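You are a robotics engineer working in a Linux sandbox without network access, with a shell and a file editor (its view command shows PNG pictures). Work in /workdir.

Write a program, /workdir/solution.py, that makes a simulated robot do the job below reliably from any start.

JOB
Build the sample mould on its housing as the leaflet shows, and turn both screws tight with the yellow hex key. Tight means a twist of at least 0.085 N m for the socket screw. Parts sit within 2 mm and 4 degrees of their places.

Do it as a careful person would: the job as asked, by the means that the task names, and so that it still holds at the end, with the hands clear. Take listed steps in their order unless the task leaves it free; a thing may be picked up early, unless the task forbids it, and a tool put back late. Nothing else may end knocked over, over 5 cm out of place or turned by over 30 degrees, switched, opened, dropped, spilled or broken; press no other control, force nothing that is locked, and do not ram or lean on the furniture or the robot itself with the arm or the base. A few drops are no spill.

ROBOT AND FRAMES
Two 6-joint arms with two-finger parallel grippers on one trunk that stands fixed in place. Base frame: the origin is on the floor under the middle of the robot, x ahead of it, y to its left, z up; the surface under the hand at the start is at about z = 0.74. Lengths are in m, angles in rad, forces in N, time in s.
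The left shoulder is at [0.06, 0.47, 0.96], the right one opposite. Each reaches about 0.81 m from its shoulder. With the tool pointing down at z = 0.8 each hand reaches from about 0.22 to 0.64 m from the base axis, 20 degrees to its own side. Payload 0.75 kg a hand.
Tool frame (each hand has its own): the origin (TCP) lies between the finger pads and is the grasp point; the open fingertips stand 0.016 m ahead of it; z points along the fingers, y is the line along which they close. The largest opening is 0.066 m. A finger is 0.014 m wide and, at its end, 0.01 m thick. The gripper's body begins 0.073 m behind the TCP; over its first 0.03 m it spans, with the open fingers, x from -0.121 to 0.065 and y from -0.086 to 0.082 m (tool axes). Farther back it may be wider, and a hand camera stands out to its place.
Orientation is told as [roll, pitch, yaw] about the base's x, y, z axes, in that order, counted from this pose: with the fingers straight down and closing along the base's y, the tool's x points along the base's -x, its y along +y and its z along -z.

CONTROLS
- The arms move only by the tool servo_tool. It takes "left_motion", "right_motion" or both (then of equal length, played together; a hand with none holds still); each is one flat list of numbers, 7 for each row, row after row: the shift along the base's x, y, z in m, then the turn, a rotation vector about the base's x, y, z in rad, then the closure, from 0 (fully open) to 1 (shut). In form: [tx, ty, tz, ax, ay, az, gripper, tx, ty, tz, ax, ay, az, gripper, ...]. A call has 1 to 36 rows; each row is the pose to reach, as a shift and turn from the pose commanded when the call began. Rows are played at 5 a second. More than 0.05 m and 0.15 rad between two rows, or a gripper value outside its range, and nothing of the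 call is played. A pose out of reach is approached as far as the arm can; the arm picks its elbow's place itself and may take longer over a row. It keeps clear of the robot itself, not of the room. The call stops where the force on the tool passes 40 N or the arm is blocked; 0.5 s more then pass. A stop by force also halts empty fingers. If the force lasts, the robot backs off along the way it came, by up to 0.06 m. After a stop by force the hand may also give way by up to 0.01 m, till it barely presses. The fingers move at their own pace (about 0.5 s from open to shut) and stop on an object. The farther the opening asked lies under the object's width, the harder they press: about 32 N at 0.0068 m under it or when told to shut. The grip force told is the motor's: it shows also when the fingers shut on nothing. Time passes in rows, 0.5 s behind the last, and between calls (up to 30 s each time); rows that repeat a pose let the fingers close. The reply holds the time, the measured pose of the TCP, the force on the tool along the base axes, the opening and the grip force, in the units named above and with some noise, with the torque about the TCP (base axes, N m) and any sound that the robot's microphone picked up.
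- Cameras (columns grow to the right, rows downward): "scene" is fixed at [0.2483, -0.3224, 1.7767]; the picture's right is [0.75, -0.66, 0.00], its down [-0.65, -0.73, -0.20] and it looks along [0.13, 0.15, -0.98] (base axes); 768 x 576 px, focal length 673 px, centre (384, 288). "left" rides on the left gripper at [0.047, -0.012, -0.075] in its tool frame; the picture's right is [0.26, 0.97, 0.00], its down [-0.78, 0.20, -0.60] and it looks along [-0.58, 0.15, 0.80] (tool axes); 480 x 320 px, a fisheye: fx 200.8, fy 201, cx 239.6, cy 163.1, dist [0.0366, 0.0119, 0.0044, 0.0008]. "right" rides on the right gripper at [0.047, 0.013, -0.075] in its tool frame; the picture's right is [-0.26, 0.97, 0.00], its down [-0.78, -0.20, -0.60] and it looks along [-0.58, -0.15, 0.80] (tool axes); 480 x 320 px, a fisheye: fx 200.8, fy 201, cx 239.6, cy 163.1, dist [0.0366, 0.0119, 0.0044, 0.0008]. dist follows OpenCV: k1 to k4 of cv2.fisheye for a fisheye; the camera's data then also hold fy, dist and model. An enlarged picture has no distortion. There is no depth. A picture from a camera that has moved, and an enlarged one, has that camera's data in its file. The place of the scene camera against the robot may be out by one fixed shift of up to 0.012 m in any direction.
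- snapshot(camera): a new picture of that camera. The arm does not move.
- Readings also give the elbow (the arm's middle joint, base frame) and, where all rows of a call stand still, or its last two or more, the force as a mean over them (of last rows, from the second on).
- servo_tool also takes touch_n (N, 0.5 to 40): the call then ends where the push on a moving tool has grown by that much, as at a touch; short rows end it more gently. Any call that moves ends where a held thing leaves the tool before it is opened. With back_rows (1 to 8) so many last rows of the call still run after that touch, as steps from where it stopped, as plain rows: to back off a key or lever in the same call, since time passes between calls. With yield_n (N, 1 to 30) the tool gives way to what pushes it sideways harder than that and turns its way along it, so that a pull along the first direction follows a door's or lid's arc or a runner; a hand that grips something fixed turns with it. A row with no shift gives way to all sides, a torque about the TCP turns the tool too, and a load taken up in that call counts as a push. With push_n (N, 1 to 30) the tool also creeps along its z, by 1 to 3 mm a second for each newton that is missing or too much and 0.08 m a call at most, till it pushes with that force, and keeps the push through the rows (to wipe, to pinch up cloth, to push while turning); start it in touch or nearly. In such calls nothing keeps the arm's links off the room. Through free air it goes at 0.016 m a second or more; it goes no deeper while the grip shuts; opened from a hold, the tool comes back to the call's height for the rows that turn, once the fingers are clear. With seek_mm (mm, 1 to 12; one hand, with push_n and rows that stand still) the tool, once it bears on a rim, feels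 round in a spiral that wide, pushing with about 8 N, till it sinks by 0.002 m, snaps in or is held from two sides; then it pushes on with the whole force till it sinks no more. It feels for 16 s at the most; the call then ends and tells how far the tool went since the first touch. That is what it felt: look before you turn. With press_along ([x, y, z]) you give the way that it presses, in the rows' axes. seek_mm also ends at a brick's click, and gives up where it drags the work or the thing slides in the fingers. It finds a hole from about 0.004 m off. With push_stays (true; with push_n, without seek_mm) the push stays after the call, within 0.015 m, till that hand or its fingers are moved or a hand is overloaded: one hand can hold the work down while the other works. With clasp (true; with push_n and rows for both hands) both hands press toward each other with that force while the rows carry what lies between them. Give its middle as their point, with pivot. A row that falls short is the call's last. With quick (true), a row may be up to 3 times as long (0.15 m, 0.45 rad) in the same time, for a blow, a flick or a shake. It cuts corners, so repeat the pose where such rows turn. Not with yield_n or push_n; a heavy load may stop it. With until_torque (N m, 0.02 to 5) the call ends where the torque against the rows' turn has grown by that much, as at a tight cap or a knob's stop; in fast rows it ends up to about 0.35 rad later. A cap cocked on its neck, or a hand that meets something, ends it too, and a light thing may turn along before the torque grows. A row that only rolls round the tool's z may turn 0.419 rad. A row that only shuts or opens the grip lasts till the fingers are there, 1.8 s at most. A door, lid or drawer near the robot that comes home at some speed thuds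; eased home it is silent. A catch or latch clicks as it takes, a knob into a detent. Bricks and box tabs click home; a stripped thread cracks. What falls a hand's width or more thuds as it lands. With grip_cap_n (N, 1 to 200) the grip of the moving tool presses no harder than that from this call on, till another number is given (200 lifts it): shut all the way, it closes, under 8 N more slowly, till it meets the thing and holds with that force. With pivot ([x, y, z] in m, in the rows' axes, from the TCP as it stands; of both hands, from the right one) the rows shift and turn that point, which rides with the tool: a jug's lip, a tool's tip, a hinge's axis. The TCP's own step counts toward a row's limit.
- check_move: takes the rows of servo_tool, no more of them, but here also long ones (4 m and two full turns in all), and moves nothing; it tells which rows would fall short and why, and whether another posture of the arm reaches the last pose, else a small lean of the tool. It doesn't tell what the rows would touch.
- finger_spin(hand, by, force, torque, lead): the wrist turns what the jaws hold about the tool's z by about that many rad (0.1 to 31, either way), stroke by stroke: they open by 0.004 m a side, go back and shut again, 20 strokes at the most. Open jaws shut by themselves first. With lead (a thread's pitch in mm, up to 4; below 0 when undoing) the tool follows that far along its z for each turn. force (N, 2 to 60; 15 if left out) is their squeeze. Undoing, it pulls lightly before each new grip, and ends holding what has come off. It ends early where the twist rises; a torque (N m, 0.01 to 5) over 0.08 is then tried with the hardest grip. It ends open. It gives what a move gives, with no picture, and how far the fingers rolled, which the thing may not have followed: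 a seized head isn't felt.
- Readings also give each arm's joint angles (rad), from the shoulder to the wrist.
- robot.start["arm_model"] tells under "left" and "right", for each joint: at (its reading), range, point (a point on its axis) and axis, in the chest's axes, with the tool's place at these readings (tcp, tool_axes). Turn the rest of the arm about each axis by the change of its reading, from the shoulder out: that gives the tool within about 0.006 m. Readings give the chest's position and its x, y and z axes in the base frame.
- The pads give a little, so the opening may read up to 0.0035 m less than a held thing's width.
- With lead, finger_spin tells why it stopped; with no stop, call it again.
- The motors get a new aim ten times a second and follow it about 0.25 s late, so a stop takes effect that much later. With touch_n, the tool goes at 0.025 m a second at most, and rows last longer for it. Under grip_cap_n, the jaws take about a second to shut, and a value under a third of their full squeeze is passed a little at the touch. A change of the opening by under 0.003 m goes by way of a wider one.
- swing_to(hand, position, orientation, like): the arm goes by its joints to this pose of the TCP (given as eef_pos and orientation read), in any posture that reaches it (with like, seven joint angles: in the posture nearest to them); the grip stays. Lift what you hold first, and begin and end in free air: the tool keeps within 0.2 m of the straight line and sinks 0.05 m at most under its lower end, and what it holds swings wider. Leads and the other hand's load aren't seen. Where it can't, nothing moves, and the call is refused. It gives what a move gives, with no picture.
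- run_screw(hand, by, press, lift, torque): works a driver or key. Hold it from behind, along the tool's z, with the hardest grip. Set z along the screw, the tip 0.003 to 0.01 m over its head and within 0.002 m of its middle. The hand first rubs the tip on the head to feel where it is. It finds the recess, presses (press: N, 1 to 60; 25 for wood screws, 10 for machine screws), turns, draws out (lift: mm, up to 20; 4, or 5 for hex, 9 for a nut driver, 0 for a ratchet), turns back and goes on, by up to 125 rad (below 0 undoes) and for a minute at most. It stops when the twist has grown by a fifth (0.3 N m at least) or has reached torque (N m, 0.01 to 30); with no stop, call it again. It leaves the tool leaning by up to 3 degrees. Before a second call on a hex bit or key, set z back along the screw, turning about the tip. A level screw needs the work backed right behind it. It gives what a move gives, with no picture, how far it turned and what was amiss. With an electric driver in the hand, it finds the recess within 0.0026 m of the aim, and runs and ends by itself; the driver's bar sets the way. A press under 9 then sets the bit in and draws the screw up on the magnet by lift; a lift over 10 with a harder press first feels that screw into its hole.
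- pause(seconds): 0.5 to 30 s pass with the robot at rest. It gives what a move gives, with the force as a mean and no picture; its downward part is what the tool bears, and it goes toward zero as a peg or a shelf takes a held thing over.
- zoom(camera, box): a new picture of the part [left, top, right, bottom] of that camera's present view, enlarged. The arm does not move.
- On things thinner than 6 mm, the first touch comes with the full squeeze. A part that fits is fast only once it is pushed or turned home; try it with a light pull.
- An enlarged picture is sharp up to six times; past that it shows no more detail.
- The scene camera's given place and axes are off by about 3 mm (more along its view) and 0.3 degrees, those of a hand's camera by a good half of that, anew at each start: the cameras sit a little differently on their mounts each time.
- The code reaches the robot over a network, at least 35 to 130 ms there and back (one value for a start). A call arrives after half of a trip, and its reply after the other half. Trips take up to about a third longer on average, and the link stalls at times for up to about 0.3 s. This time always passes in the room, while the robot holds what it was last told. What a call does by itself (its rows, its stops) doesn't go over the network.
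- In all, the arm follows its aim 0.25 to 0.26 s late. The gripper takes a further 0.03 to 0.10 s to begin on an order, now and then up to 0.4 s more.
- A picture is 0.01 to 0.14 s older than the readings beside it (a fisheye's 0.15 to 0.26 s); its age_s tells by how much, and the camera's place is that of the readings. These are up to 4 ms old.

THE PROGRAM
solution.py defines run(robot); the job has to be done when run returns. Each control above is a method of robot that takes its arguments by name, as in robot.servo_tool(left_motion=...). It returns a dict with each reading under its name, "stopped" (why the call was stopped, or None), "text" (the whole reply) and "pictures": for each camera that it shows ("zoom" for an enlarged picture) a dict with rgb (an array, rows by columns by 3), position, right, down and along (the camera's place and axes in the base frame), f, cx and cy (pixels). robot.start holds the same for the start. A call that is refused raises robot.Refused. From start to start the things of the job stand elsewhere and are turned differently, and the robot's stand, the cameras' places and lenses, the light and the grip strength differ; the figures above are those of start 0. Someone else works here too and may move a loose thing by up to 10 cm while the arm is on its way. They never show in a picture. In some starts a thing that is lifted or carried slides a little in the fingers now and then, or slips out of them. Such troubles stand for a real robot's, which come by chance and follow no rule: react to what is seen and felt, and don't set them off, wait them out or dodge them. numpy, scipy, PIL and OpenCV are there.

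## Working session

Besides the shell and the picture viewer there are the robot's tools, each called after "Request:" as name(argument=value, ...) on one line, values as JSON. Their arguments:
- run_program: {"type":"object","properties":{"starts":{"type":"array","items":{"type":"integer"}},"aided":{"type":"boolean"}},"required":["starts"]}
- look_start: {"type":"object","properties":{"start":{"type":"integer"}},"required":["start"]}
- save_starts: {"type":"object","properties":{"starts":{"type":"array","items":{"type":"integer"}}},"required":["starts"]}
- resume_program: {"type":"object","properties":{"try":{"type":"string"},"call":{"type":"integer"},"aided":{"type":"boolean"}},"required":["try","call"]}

Start 0 reads:
time: 0.0
left_eef_pos: [0.2902, 0.001, 1.0402]
left_orientation: [0.012, 0.007, 0.0]
left_wrist_force: [1.2, -0.8, 1.0]
left_torque: [0.04, 0.0, -0.01]
left_grip_width: 0.0661
left_grasp_force: 0.1
left_joint angles: [1.114, 0.702, 0.0, 0.567, 0.002, 1.888, 1.114]
left_elbow: [0.1627, 0.2548, 1.1519]
right_eef_pos: [0.3502, -0.3534, 1.0262]
right_orientation: [-0.003, 0.008, 0.002]
right_wrist_force: [1.4, 0.3, -0.4]
right_torque: [0.0, -0.02, 0.04]
right_grip_width: 0.0661
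right_grasp_force: 0.1
right_joint angles: [0.382, -0.14, 0.0, 1.841, 0.0, 1.449, 0.38]
right_elbow: [0.0743, -0.4628, 1.2672]
chest position: [-0.0, -0.0002, 0.9601]
chest axes: [[1.0, 0.0, 0.0], [0.0, 1.0, 0.0], [0.0, 0.0, 1.0]]
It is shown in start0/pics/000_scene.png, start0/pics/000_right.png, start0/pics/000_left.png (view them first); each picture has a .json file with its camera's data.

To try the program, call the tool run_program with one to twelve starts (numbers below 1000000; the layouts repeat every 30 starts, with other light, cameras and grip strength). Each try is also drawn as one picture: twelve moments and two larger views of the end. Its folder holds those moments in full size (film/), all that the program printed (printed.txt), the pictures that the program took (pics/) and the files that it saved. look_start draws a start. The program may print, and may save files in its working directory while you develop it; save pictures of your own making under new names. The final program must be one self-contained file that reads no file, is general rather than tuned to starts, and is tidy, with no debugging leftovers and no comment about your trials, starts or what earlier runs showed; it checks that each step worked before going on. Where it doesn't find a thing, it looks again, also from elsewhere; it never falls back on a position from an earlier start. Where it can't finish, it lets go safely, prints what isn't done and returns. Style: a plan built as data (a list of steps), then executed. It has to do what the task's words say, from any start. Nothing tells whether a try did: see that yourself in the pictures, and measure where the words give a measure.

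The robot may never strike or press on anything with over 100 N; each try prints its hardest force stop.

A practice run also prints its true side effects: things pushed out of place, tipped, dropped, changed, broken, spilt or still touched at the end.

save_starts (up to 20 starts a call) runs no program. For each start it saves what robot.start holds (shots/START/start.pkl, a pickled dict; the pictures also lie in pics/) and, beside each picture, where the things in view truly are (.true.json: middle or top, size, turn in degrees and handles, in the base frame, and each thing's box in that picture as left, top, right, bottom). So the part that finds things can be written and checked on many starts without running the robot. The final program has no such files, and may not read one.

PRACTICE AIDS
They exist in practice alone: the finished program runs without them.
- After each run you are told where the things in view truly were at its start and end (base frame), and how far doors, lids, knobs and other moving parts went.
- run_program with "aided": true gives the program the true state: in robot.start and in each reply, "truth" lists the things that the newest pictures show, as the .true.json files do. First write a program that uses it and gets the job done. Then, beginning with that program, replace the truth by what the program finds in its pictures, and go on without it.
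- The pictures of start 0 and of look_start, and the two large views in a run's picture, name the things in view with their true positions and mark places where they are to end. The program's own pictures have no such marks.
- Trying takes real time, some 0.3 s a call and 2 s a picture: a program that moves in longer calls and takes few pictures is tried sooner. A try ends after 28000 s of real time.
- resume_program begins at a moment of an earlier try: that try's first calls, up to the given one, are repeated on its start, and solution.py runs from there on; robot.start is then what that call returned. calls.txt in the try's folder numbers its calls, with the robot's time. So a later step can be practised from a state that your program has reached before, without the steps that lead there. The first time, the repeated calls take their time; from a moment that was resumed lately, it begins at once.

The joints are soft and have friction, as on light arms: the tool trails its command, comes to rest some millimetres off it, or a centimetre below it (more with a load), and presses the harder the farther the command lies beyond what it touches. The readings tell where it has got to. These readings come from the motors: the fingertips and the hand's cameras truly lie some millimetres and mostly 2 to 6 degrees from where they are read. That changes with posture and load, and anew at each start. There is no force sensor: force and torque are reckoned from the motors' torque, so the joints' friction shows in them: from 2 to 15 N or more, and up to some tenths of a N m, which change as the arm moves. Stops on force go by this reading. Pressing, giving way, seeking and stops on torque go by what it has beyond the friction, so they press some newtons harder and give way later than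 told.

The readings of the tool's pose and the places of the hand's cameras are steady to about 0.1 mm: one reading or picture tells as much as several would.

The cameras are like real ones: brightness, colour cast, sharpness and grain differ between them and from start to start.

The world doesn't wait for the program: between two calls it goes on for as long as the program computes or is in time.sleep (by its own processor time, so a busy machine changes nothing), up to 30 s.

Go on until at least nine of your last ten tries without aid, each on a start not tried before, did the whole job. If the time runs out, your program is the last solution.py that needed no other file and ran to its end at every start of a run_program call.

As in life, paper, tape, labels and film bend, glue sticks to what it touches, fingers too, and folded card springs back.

```bash
cd /workdir; ls -laR . | head -60; for f in start0/pics/*.json; do echo $f; cat $f; echo; done; nproc; free -g; python3 -c "import numpy, scipy, cv2, PIL; print(numpy.__version__, scipy.__version__, cv2.__version__, PIL.__version__)"
```

```text
.:
total 16
drwxr-xr-x  4 agent agent 4096 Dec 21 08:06 .
drwxr-xr-x 22 root  root  4096 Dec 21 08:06 ..
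drwxr-xr-x  2 agent agent 4096 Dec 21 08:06 pics
drwxr-xr-x  3 agent agent 4096 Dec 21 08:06 start0

./pics:
total 8
drwxr-xr-x 2 agent agent 4096 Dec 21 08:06 .
drwxr-xr-x 4 agent agent 4096 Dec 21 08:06 ..

./start0:
total 12
drwxr-xr-x 3 agent agent 4096 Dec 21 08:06 .
drwxr-xr-x 4 agent agent 4096 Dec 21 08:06 ..
drwxr-xr-x 2 agent agent 4096 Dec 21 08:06 pics

./start0/pics:
total 1052
drwxr-xr-x 2 agent agent   4096 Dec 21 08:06 .
drwxr-xr-x 3 agent agent   4096 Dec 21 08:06 ..
-rw-r--r-- 1 agent agent    271 Jan  1  1970 000_left.json
-rw-r--r-- 1 agent agent 222757 Jan  1  1970 000_left.png
-rw-r--r-- 1 agent agent    274 Jan  1  1970 000_right.json
-rw-r--r-- 1 agent agent 208619 Jan  1  1970 000_right.png
-rw-r--r-- 1 agent agent    198 Jan  1  1970 000_scene.json
-rw-r--r-- 1 agent agent 620751 Jan  1  1970 000_scene.png
start0/pics/000_left.json
{"position": [0.244, -0.0138, 1.1158], "right": [-0.2542, 0.967, 0.0154], "down": [0.7804, 0.1957, 0.5939], "along": [0.5712, 0.163, -0.8044], "f": 200.8, "cx": 239.6, "cy": 163.1, "fy": 201.0, "dist": [0.0366, 0.0119, 0.0044, 0.0008], "model": "fisheye", "age_s": 0.182}
start0/pics/000_right.json
{"position": [0.3032, -0.3411, 1.1024], "right": [0.2552, 0.9669, -0.005], "down": [0.7808, -0.203, 0.5909], "along": [0.5703, -0.1547, -0.8068], "f": 200.8, "cx": 239.6, "cy": 163.1, "fy": 201.0, "dist": [0.0366, 0.0119, 0.0044, 0.0008], "model": "fisheye", "age_s": 0.199}
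start0/pics/000_scene.json
{"position": [0.2483, -0.3224, 1.7767], "right": [0.7483, -0.6634, 0.0], "down": [-0.6497, -0.7329, -0.2018], "along": [0.1339, 0.151, -0.9794], "f": 673.0, "cx": 384.0, "cy": 288.0, "age_s": 0.046}
2
               total        used        free      shared  buff/cache   available
Mem:               3           0           3           0           0           3
Swap:              0           0           0
2.3.5 1.16.1 4.12.0 12.3.0
```

View /workdir/start0/pics/000_scene.png

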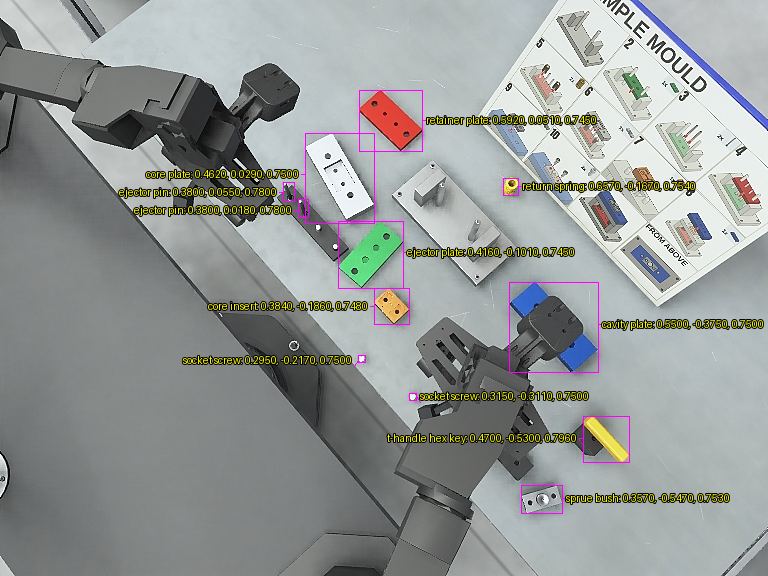

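View /workdir/start0/pics/000_right.png

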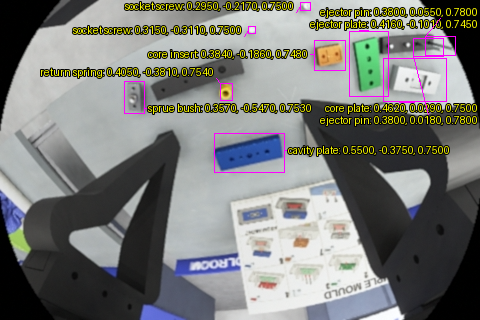

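View /workdir/start0/pics/000_left.png

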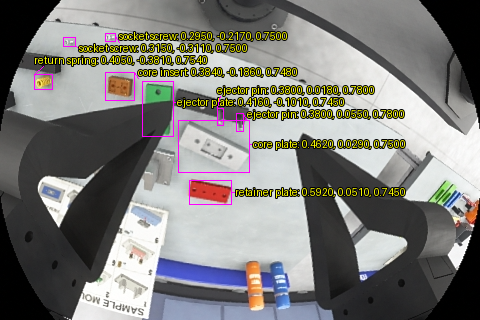

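Request:
save_starts(starts=[0,1,2,3,4,5,6,7,8,9,10,11,12,13,14,15,16,17,18,19])

```text
shots/0: start.pkl, pics/000_scene.true.json, pics/000_right.true.json, pics/000_left.true.json
shots/1: start.pkl, pics/000_scene.true.json, pics/000_right.true.json, pics/000_left.true.json
shots/2: start.pkl, pics/000_scene.true.json, pics/000_right.true.json, pics/000_left.true.json
shots/3: start.pkl, pics/000_scene.true.json, pics/000_right.true.json, pics/000_left.true.json
shots/4: start.pkl, pics/000_scene.true.json, pics/000_right.true.json, pics/000_left.true.json
shots/5: start.pkl, pics/000_scene.true.json, pics/000_right.true.json, pics/000_left.true.json
shots/6: start.pkl, pics/000_scene.true.json, pics/000_right.true.json, pics/000_left.true.json
shots/7: start.pkl, pics/000_scene.true.json, pics/000_right.true.json, pics/000_left.true.json
shots/8: start.pkl, pics/000_scene.true.json, pics/000_right.true.json, pics/000_left.true.json
shots/9: start.pkl, pics/000_scene.true.json, pics/000_right.true.json, pics/000_left.true.json
shots/10: start.pkl, pics/000_scene.true.json, pics/000_right.true.json, pics/000_left.true.json
shots/11: start.pkl, pics/000_scene.true.json, pics/000_right.true.json, pics/000_left.true.json
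shots/12: start.pkl, pics/000_scene.true.json, pics/000_right.true.json, pics/000_left.true.json
shots/13: start.pkl, pics/000_scene.true.json, pics/000_right.true.json, pics/000_left.true.json
shots/14: start.pkl, pics/000_scene.true.json, pics/000_right.true.json, pics/000_left.true.json
shots/15: start.pkl, pics/000_scene.true.json, pics/000_right.true.json, pics/000_left.true.json
shots/16: start.pkl, pics/000_scene.true.json, pics/000_right.true.json, pics/000_left.true.json
shots/17: start.pkl, pics/000_scene.true.json, pics/000_right.true.json, pics/000_left.true.json
shots/18: start.pkl, pics/000_scene.true.json, pics/000_right.true.json, pics/000_left.true.json
shots/19: start.pkl, pics/000_scene.true.json, pics/000_right.true.json, pics/000_left.true.json
```

```bash
cd /workdir; cat > solution.py <<'EOF'
import numpy as np, pickle
from PIL import Image
def run(robot):
    s = robot.start
    print({k:v for k,v in s.items() if k not in ('pictures',)})
    print([m for m in dir(robot) if not m.startswith('_')])
    for box in ([480,0,768,216],[480,100,768,316],[520,0,648,96],[600,30,728,126],[640,90,768,186],[490,60,618,156],[560,100,688,196],[630,150,758,246],[490,120,618,216],[560,170,688,266],[600,215,728,311],
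                [380,150,560,285],[280,120,408,216],[330,80,458,176],[310,210,438,306],[320,270,448,366],[510,400,660,520],[270,170,398,266]):
        r = robot.zoom(camera='scene', box=box)
        print(box, r['text'][:200])
EOF
```

```text
(no output)
```

Request:
run_program(starts=[0], aided=true)

```text
start 0: the program ran to its end; ended at 2 s after 18 calls; force stops 0; side effects: none; picture: runs/002_start0/film.png
truly, at the start (base frame, m): ejector plate middle [0.416, -0.101, 0.745], turned -173.0 degrees; retainer plate middle [0.592, 0.051, 0.745], turned -87.0 degrees; core plate middle [0.462, 0.029, 0.75], turned -102.0 degrees; core insert middle [0.384, -0.186, 0.748], turned -89.0 degrees; cavity plate middle [0.55, -0.375, 0.75], turned -91.0 degrees; sprue bush middle [0.357, -0.547, 0.753], turned -26.0 degrees; ejector pin middle [0.38, 0.055, 0.78], turned -90.0 degrees; return spring middle [0.657, -0.167, 0.754], turned 146.0 degrees; ejector pin middle [0.38, 0.018, 0.78], turned -90.0 degrees; return spring middle [0.405, -0.381, 0.754], turned 110.0 degrees; socket screw middle [0.295, -0.217, 0.75], turned -8.0 degrees; socket screw middle [0.315, -0.311, 0.75], turned 170.0 degrees; t-handle hex key middle [0.47, -0.53, 0.796], turned -90.0 degrees
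truly, at the end (base frame, m): ejector plate middle [0.416, -0.101, 0.745], turned -173.0 degrees; retainer plate middle [0.592, 0.051, 0.745], turned -87.0 degrees; core plate middle [0.462, 0.029, 0.75], turned -102.0 degrees; core insert middle [0.384, -0.186, 0.748], turned -89.0 degrees; cavity plate middle [0.55, -0.375, 0.75], turned -91.0 degrees; sprue bush middle [0.357, -0.547, 0.753], turned -26.0 degrees; ejector pin middle [0.38, 0.055, 0.78], turned -90.0 degrees; return spring middle [0.657, -0.167, 0.754], turned 146.0 degrees; ejector pin middle [0.38, 0.018, 0.78], turned -90.0 degrees; return spring middle [0.405, -0.381, 0.754], turned 110.0 degrees; socket screw middle [0.295, -0.217, 0.75], turned -8.0 degrees; socket screw middle [0.315, -0.311, 0.75], turned 170.0 degrees; t-handle hex key middle [0.47, -0.53, 0.796], turned -90.0 degrees
, 0.47, -0.0481], [0.06, 0.47, 0.0], [0.06, 0.47, 0.0], [0.1654, 0.2554, 0.1908], [0.2496, 0.084, 0.2502], [0.2918, -0.0017, 0.2799], [0.2909, -0.0003, 0.1752]], 'axis': [[0.0, 0.0, -1.0], [0.8975, 0.441, 0.0], [0.0, 0.0, 0.0], [0.8975, 0.441, 0.0], [-0.4211, 0.8569, -0.2973], [0.8977, 0.4405, -0.0017], [0.0083, -0.0129, 0.9999]], 'slides': [False, False, False, False, False, False, False], 'tcp': [0.2902, 0.0009, 0.0802], 'tool_axes': [[-1.0, 0.0008, 0.0075], [0.0009, 0.9999, 0.0129], [-0.0075, 0.0129, -0.9999]]}, 'right': {'at': [0.3824, -0.13928, 0.0, 1.84202, -0.00052, 1.44897, 0.37961], 'range': [[-3.05433, 3.05433], [-1.81514, 1.22173], [0.0, 0.0], [0.03491, 3.10669], [-3.05433, 3.05433], [-1.8326, 2.19911], [-3.05433, 3.05433]], 'point': [[0.06, -0.47, -0.048], [0.06, -0.47, 0.0], [0.06, -0.47, 0.0], [0.0761, -0.4635, 0.3054], [0.26, -0.3896, 0.2791], [0.352, -0.3526, 0.2659], [0.351, -0.353, 0.1612]],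 'axis': [[0.0, 0.0, 1.0], [-0.3731, 0.9278, 0.0], [0.0, 0.0, 0.0], [-0.3731, 0.9278, 0.0], [0.9197, 0.3699, -0.1315], [-0.3732, 0.9277, -0.0005], [-0.0091, -0.0042, -1.0]], 'slides': [False, False, False, False, False, False, False], 'tcp': [0.3502, -0.3534, 0.0662], 'tool_axes': [[-1.0, -0.002, 0.0083], [-0.002, 1.0, -0.0042], [-0.0083, -0.0042, -1.0]]}}}
['Refused', 'start']
[480, 0, 768, 216] 2.67 times; it has an f, cx and cy of its own
[480, 100, 768, 316] 2.67 times; it has an f, cx and cy of its own
[520, 0, 648, 96] 6.00 times; it has an f, cx and cy of its own
[600, 30, 728, 126] 6.00 times; it has an f, cx and cy of its own
[640, 90, 768, 186] 6.00 times; it has an f, cx and cy of its own
[490, 60, 618, 156] 6.00 times; it has an f, cx and cy of its own
[560, 100, 688, 196] 6.00 times; it has an f, cx and cy of its own
[630, 150, 758, 246] 6.00 times; it has an f, cx and cy of its own
[490, 120, 618, 216] 6.00 times; it has an f, cx and cy of its own
[560, 170, 688, 266] 6.00 times; it has an f, cx and cy of its own
[600, 215, 728, 311] 6.00 times; it has an f, cx and cy of its own
[380, 150, 560, 285] 4.27 times; it has an f, cx and cy of its own
[280, 120, 408, 216] 6.00 times; it has an f, cx and cy of its own
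[330, 80, 458, 176] 6.00 times; it has an f, cx and cy of its own
[310, 210, 438, 306] 6.00 times; it has an f, cx and cy of its own
[320, 270, 448, 366] 6.00 times; it has an f, cx and cy of its own
[510, 400, 660, 520] 4.80 times; it has an f, cx and cy of its own
[270, 170, 398, 266] 6.00 times; it has an f, cx and cy of its own
```

```bash
cd /workdir; ls -R runs/002_start0 | head -80; cat runs/002_start0/printed.txt | head -c 7000; echo; cat shots/0/pics/000_scene.true.json; ls shots/0/pics
```

```text
runs/002_start0:
calls.txt
film
film.png
pics
printed.txt
solution.py

runs/002_start0/film:
00_0s.png
01_0s.png
02_0s.png
03_0s.png
04_0s.png
05_0s.png
06_2s.png
07_2s.png
08_2s.png
09_2s.png
10_2s.png
11_2s.png

runs/002_start0/pics:
000_left.json
000_left.png
000_right.json
000_right.png
000_scene.json
000_scene.png
001_zoom.json
001_zoom.png
002_zoom.json
002_zoom.png
003_zoom.json
003_zoom.png
004_zoom.json
004_zoom.png
005_zoom.json
005_zoom.png
006_zoom.json
006_zoom.png
007_zoom.json
007_zoom.png
008_zoom.json
008_zoom.png
009_zoom.json
009_zoom.png
010_zoom.json
010_zoom.png
011_zoom.json
011_zoom.png
012_zoom.json
012_zoom.png
013_zoom.json
013_zoom.png
014_zoom.json
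014_zoom.png
015_zoom.json
015_zoom.png
016_zoom.json
016_zoom.png
017_zoom.json
017_zoom.png
018_zoom.json
018_zoom.png
{'stopped': None, 'text': 'time: 0.0\nleft_eef_pos: [0.2902, 0.001, 1.0402]\nleft_orientation: [0.012, 0.007, 0.0]\nleft_wrist_force: [1.2, -0.8, 1.0]\nleft_torque: [0.04, 0.0, -0.01]\nleft_grip_width: 0.0661\nleft_grasp_force: 0.1\nleft_joint angles: [1.114, 0.702, 0.0, 0.567, 0.002, 1.888, 1.114]\nleft_elbow: [0.1627, 0.2548, 1.1519]\nright_eef_pos: [0.3502, -0.3534, 1.0262]\nright_orientation: [-0.003, 0.008, 0.002]\nright_wrist_force: [1.4, 0.3, -0.4]\nright_torque: [0.0, -0.02, 0.04]\nright_grip_width: 0.0661\nright_grasp_force: 0.1\nright_joint angles: [0.382, -0.14, 0.0, 1.841, 0.0, 1.449, 0.38]\nright_elbow: [0.0743, -0.4628, 1.2672]\nchest position: [-0.0, -0.0002, 0.9601]\nchest axes: [[1.0, 0.0, 0.0], [0.0, 1.0, 0.0], [0.0, 0.0, 1.0]]', 'time': 0.0, 'left_eef_pos': [0.2902, 0.001, 1.0402], 'left_orientation': [0.012, 0.007, 0.0], 'left_wrist_force': [1.2, -0.8, 1.0], 'left_torque': [0.04, 0.0, -0.01], 'left_grip_width': 0.0661, 'left_grasp_force': 0.1, 'left_joint angles': [1.114, 0.702, 0.0, 0.567, 0.002, 1.888, 1.114], 'left_elbow': [0.1627, 0.2548, 1.1519], 'right_eef_pos': [0.3502, -0.3534, 1.0262], 'right_orientation': [-0.003, 0.008, 0.002], 'right_wrist_force': [1.4, 0.3, -0.4], 'right_torque': [0.0, -0.02, 0.04], 'right_grip_width': 0.0661, 'right_grasp_force': 0.1, 'right_joint angles': [0.382, -0.14, 0.0, 1.841, 0.0, 1.449, 0.38], 'right_elbow': [0.0743, -0.4628, 1.2672], 'chest position': [-0.0, -0.0002, 0.9601], 'chest axes': [[1.0, 0.0, 0.0], [0.0, 1.0, 0.0], [0.0, 0.0, 1.0]], 'truth': [{'name': 'ejector plate', 'centre': [0.416, -0.101, 0.745], 'size': [0.1, 0.05, 0.01], 'yaw': -173.0, 'tilt': 0, 'foot_top_z': [0.74, 0.75]}, {'name':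 'retainer plate', 'centre': [0.592, 0.051, 0.745], 'size': [0.1, 0.05, 0.01], 'yaw': -87.0, 'tilt': 0, 'foot_top_z': [0.74, 0.75]}, {'name': 'core plate', 'centre': [0.462, 0.029, 0.75], 'size': [0.14, 0.05, 0.02], 'yaw': -102.0, 'tilt': 0, 'foot_top_z': [0.74, 0.76]}, {'name': 'core insert', 'centre': [0.384, -0.186, 0.748], 'size': [0.046, 0.032, 0.016], 'yaw': -89.0, 'tilt': 0, 'foot_top_z': [0.74, 0.756]}, {'name': 'cavity plate', 'centre': [0.55, -0.375, 0.75], 'size': [0.14, 0.05, 0.02], 'yaw': -91.0, 'tilt': 0, 'foot_top_z': [0.74, 0.76]}, {'name': 'sprue bush', 'centre': [0.357, -0.547, 0.753], 'size': [0.054, 0.026, 0.026], 'yaw': -26.0, 'tilt': 0, 'foot_top_z': [0.74, 0.766]}, {'name': 'ejector pin', 'centre': [0.38, 0.055, 0.78], 'size': [0.01, 0.01, 0.071], 'yaw': -90.0, 'tilt': 0, 'foot_top_z': [0.744, 0.815]}, {'name': 'return spring', 'centre': [0.657, -0.167, 0.754], 'size': [0.02, 0.02, 0.029], 'yaw': 146.0, 'tilt': 0, 'foot_top_z': [0.74, 0.769]}, {'name': 'ejector pin', 'centre': [0.38, 0.018, 0.78], 'size': [0.01, 0.01, 0.071], 'yaw': -90.0, 'tilt': 0, 'foot_top_z': [0.744, 0.815]}, {'name': 'return spring', 'centre': [0.405, -0.381, 0.754], 'size': [0.02, 0.02, 0.029], 'yaw': 110.0, 'tilt': 0, 'foot_top_z': [0.74, 0.769]}, {'name': 'socket screw', 'centre': [0.295, -0.217, 0.75], 'size': [0.01, 0.01, 0.02], 'yaw': -8.0, 'tilt': 0, 'foot_top_z': [0.74, 0.76]}, {'name': 'socket screw', 'centre': [0.315, -0.311, 0.75], 'size': [0.01, 0.01, 0.02], 'yaw': 170.0, 'tilt': 0, 'foot_top_z': [0.74, 0.76]}, {'name': 't-handle hex key', 'centre': [0.47, -0.53, 0.796], 'size': [0.072, 0.016, 0.104], 'yaw': -90.0, 'tilt': 0, 'foot_top_z': [0.744, 0.848]}], 'arm_model': {'left': {'at': [1.11404, 0.70145, 0.0, 0.56758, 0.00175, 1.88792, 1.113], 'range': [[-3.05433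, 3.05433], [-1.81514, 1.22173], [0.0, 0.0], [0.03491, 3.10669], [-3.05433, 3.05433], [-1.8326, 2.19911], [-3.05433, 3.05433]], 'point': [[0.06, 0.47, -0.0481], [0.06, 0.47, 0.0], [0.06, 0.47, 0.0], [0.1654, 0.2554, 0.1908], [0.2496, 0.084, 0.2502], [0.2918, -0.0017, 0.2799], [0.2909, -0.0003, 0.1752]], 'axis': [[0.0, 0.0, -1.0], [0.8975, 0.441, 0.0], [0.0, 0.0, 0.0], [0.8975, 0.441, 0.0], [-0.4211, 0.8569, -0.2973], [0.8977, 0.4405, -0.0017], [0.0083, -0.0129, 0.9999]], 'slides': [False, False, False, False, False, False, False], 'tcp': [0.2902, 0.0009, 0.0802], 'tool_axes': [[-1.0, 0.0008, 0.0075], [0.0009, 0.9999, 0.0129], [-0.0075, 0.0129, -0.9999]]}, 'right': {'at': [0.3824, -0.13928, 0.0, 1.84202, -0.00052, 1.44897, 0.37961], 'range': [[-3.05433, 3.05433], [-1.81514, 1.22173], [0.0, 0.0], [0.03491, 3.10669], [-3.05433, 3.05433], [-1.8326, 2.19911], [-3.05433, 3.05433]], 'point': [[0.06, -0.47, -0.048], [0.06, -0.47, 0.0], [0.06, -0.47, 0.0], [0.0761, -0.4635, 0.3054], [0.26, -0.3896, 0.2791], [0.352, -0.3526, 0.2659], [0.351, -0.353, 0.1612]], 'axis': [[0.0, 0.0, 1.0], [-0.3731, 0.9278, 0.0], [0.0, 0.0, 0.0], [-0.3731, 0.9278, 0.0], [0.9197, 0.3699, -0.1315], [-0.3732, 0.9277, -0.0005], [-0.0091, -0.0042, -1.0]], 'slides': [False, False, False, False, False, False, False], 'tcp': [0.3502, -0.3534, 0.0662], 'tool_axes': [[-1.0, -0.002, 0.0083], [-0.002, 1.0, -0.0042], [-0.0083, -0.0042, -1.0]]}}}
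['Refused', 'start']
[480, 0, 768, 216] 2.67 times; it has an f, cx and cy of its own
[480, 100, 768, 316] 2.67 times; it has an f, cx and cy of its own
[520, 0, 648, 96] 6.00 times; it has an f, cx and cy of its own
[600, 30, 728, 126] 6.00 times; it has an f, cx and cy of its own
[640, 90, 768, 186] 6.00 times; it has an f, cx and cy of its own
[490, 60, 618, 156] 6.00 times; it has an f, cx and cy of its own
[560, 100, 688, 196] 6.00 times; it has an f, cx and cy of its own
[630, 150, 758, 246] 6.00 times; it has an f, cx and cy of its own
[490, 120, 618, 216] 6.00 times; it has an f, cx and cy of its own
[560, 170, 688, 266] 6.00 times; it has an f, cx and cy of its own
[600, 215, 728, 311] 6.00 times; it has an f, cx and cy of its own
[380, 150, 560, 285] 4.27 times; it has an f, cx and cy of its own
[280, 120, 408, 216] 6.00 times; it has an f, cx and cy of its own
[330, 80, 458, 176] 6.00 times; it has an f, cx and cy of its own
[310, 210, 438, 306] 6.00 times; it has an f, cx and cy of its own
[320, 270, 448, 366] 6.00 times; it has an f, cx and cy of its own
[510, 400, 660, 520] 4.80 times; it has an f, cx and cy of its own
[270, 170, 398, 266] 6.00 times; it has an f, cx and cy of its own

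{"time_s": 0.0, "things": [{"name": "ejector plate", "centre": [0.416, -0.101, 0.745], "size": [0.1, 0.05, 0.01], "yaw": -173.0, "tilt": 0, "foot_top_z": [0.74, 0.75], "box": [338, 221, 403, 288]}, {"name": "retainer plate", "centre": [0.592, 0.051, 0.745], "size": [0.1, 0.05, 0.01], "yaw": -87.0, "tilt": 0, "foot_top_z": [0.74, 0.75], "box": [359, 90, 422, 151]}, {"name": "core plate", "centre": [0.462, 0.029, 0.75], "size": [0.14, 0.05, 0.02], "yaw": -102.0, "tilt": 0, "foot_top_z": [0.74, 0.76], "box": [305, 133, 374, 223]}, {"name": "core insert", "centre": [0.384, -0.186, 0.748], "size": [0.046, 0.032, 0.016], "yaw": -89.0, "tilt": 0, "foot_top_z": [0.74, 0.756], "box": [374, 288, 409, 324]}, {"name": "cavity plate", "centre": [0.55, -0.375, 0.75], "size": [0.14, 0.05, 0.02], "yaw": -91.0, "tilt": 0, "foot_top_z": [0.74, 0.76], "box": [509, 282, 598, 372]}, {"name": "sprue bush", "centre": [0.357, -0.547, 0.753], "size": [0.054, 0.026, 0.026], "yaw": -26.0, "tilt": 0, "foot_top_z": [0.74, 0.766], "box": [521, 485, 562, 513]}, {"name": "ejector pin", "centre": [0.38, 0.055, 0.78], "size": [0.01, 0.01, 0.071], "yaw": -90.0, "tilt": 0, "foot_top_z": [0.744, 0.815], "box": [283, 182, 294, 201]}, {"name": "return spring", "centre": [0.657, -0.167, 0.754], "size": [0.02, 0.02, 0.029], "yaw": 146.0, "tilt": 0, "foot_top_z": [0.74, 0.769], "box": [503, 178, 518, 195]}, {"name": "ejector pin", "centre": [0.38, 0.018, 0.78], "size": [0.01, 0.01, 0.071], "yaw": -90.0, "tilt": 0, "foot_top_z": [0.744, 0.815], "box": [298, 199, 308, 217]}, {"name": "return spring", "centre": [0.405, -0.381, 0.754], "size": [0.02, 0.02, 0.029], "yaw": 110.0, "tilt": 0, "foot_top_z": [0.74, 0.769]}, {"name": "socket screw", "centre": [0.295, -0.217, 0.75], "size": [0.01, 0.01, 0.02], "yaw": -8.0,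 "tilt": 0, "foot_top_z": [0.74, 0.76], "box": [358, 355, 365, 362]}, {"name": "socket screw", "centre": [0.315, -0.311, 0.75], "size": [0.01, 0.01, 0.02], "yaw": 170.0, "tilt": 0, "foot_top_z": [0.74, 0.76], "box": [409, 393, 416, 400]}, {"name": "t-handle hex key", "centre": [0.47, -0.53, 0.796], "size": [0.072, 0.016, 0.104], "yaw": -90.0, "tilt": 0, "foot_top_z": [0.744, 0.848], "box": [583, 416, 629, 462]}]}000_left.json
000_left.png
000_left.true.json
000_right.json
000_right.png
000_right.true.json
000_scene.json
000_scene.png
000_scene.true.json
```

```bash
cd /workdir; mkdir -p v; cat > rect.py <<'EOF'
import numpy as np, json, cv2
from PIL import Image
P='runs/002_start0/pics/'
# mosaic the leaflet zooms at 6x
M=np.zeros((576*6,768*6,3),np.uint8)
for i in [1,2,3,4,5,6,7,8,9,10,11]:
    j=json.load(open(P+'%03d_zoom.json'%i)); im=np.array(Image.open(P+'%03d_zoom.png'%i).convert('RGB'))
    s=673*6/j['f']
    A=np.array([[s,0,384*6-j['cx']*s],[0,s,288*6-j['cy']*s]])
    w=cv2.warpAffine(im,A,(768*6,576*6),flags=cv2.INTER_CUBIC); m=cv2.warpAffine(np.ones(im.shape[:2],np.uint8),A,(768*6,576*6),flags=cv2.INTER_NEAREST)>0
    M[m]=w[m]
print(j, im.shape)
src=np.float32([[565,-10],[800,160],[660,304],[480,128]])*6
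dst=np.float32([[0,0],[1800,0],[1800,1500],[0,1500]])
H=cv2.getPerspectiveTransform(src,dst)
R=cv2.warpPerspective(M,H,(1800,1500),flags=cv2.INTER_CUBIC)
Image.fromarray(R).save('v/leaflet.png')
EOF
python3 rect.py
```

```text
{'position': [0.2483, -0.3224, 1.7767], 'right': [0.7483, -0.6634, 0.0], 'down': [-0.6497, -0.7329, -0.2018], 'along': [0.1339, 0.151, -0.9794], 'f': 4037.9, 'cx': -1296.0, 'cy': 438.0, 'age_s': 0.027} (576, 768, 3)
```

View /workdir/v/leaflet.png

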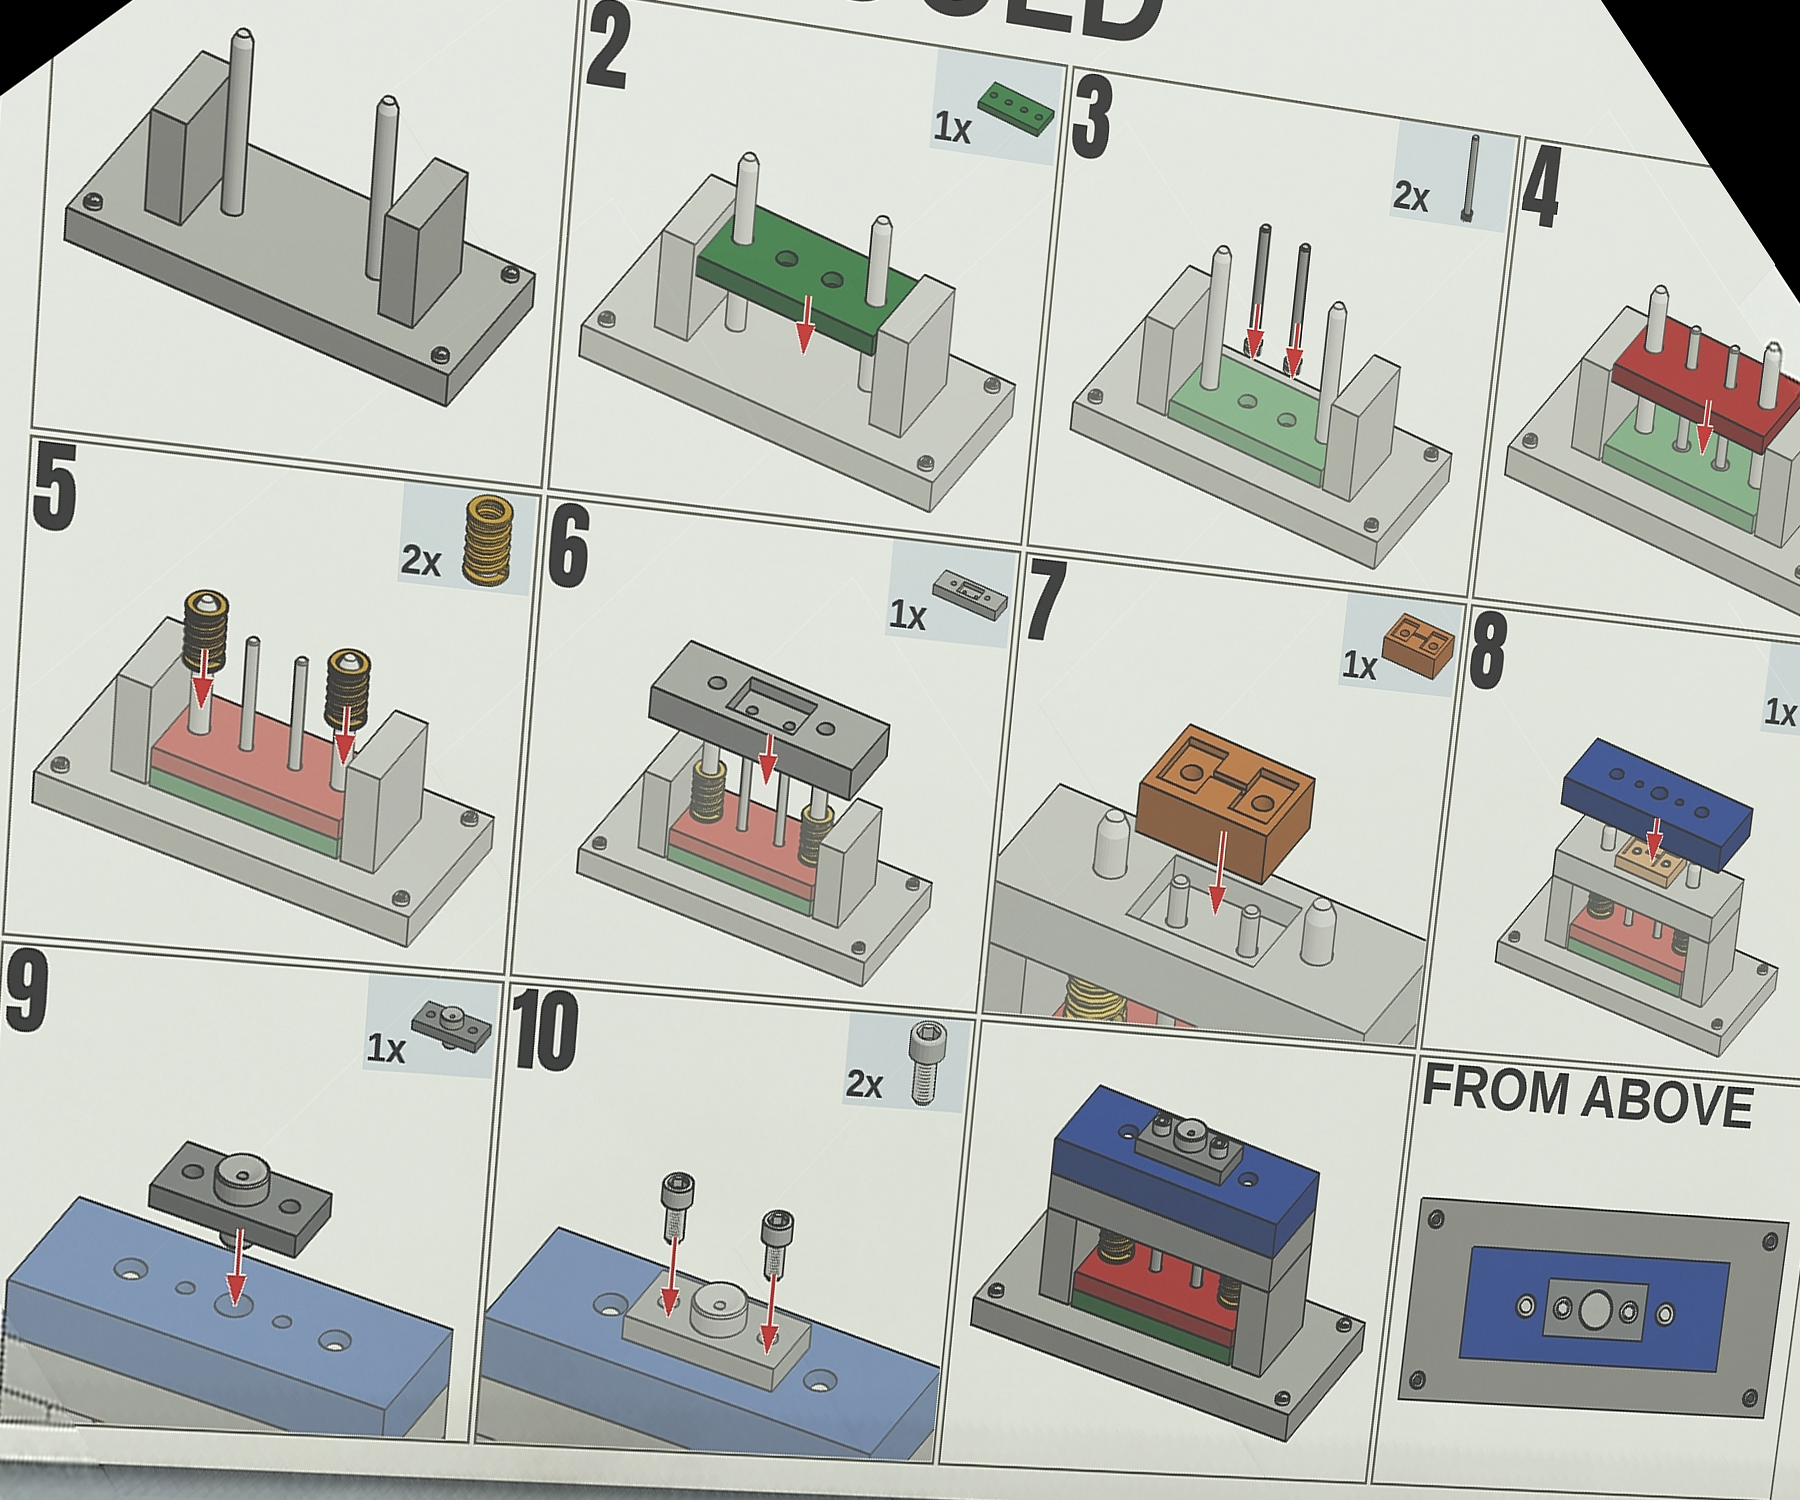

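```bash
cd /workdir; cat > mont.py <<'EOF'
import sys
from PIL import Image
def mont(files,out,cols=2,w=None):
    ims=[Image.open(f).convert('RGB') if isinstance(f,str) else f for f in files]
    if w: ims=[i.resize((w,int(i.height*w/i.width)),Image.LANCZOS) for i in ims]
    W=max(i.width for i in ims);H=max(i.height for i in ims)
    rows=(len(ims)+cols-1)//cols
    M=Image.new('RGB',(W*cols,H*rows))
    for k,i in enumerate(ims): M.paste(i,((k%cols)*W,(k//cols)*H))
    M.save(out)
if __name__=='__main__':
    mont(sys.argv[4:],sys.argv[1],int(sys.argv[2]),int(sys.argv[3]) or None)
EOF
P=runs/002_start0/pics; python3 mont.py v/a.png 2 0 $P/012_zoom.png $P/013_zoom.png $P/014_zoom.png $P/015_zoom.png $P/016_zoom.png $P/017_zoom.png;  python3 mont.py v/b.png 3 640 shots/{1,2,3,4,5,6,7,8,9}/pics/000_scene.png
```

```text
(no output)
```

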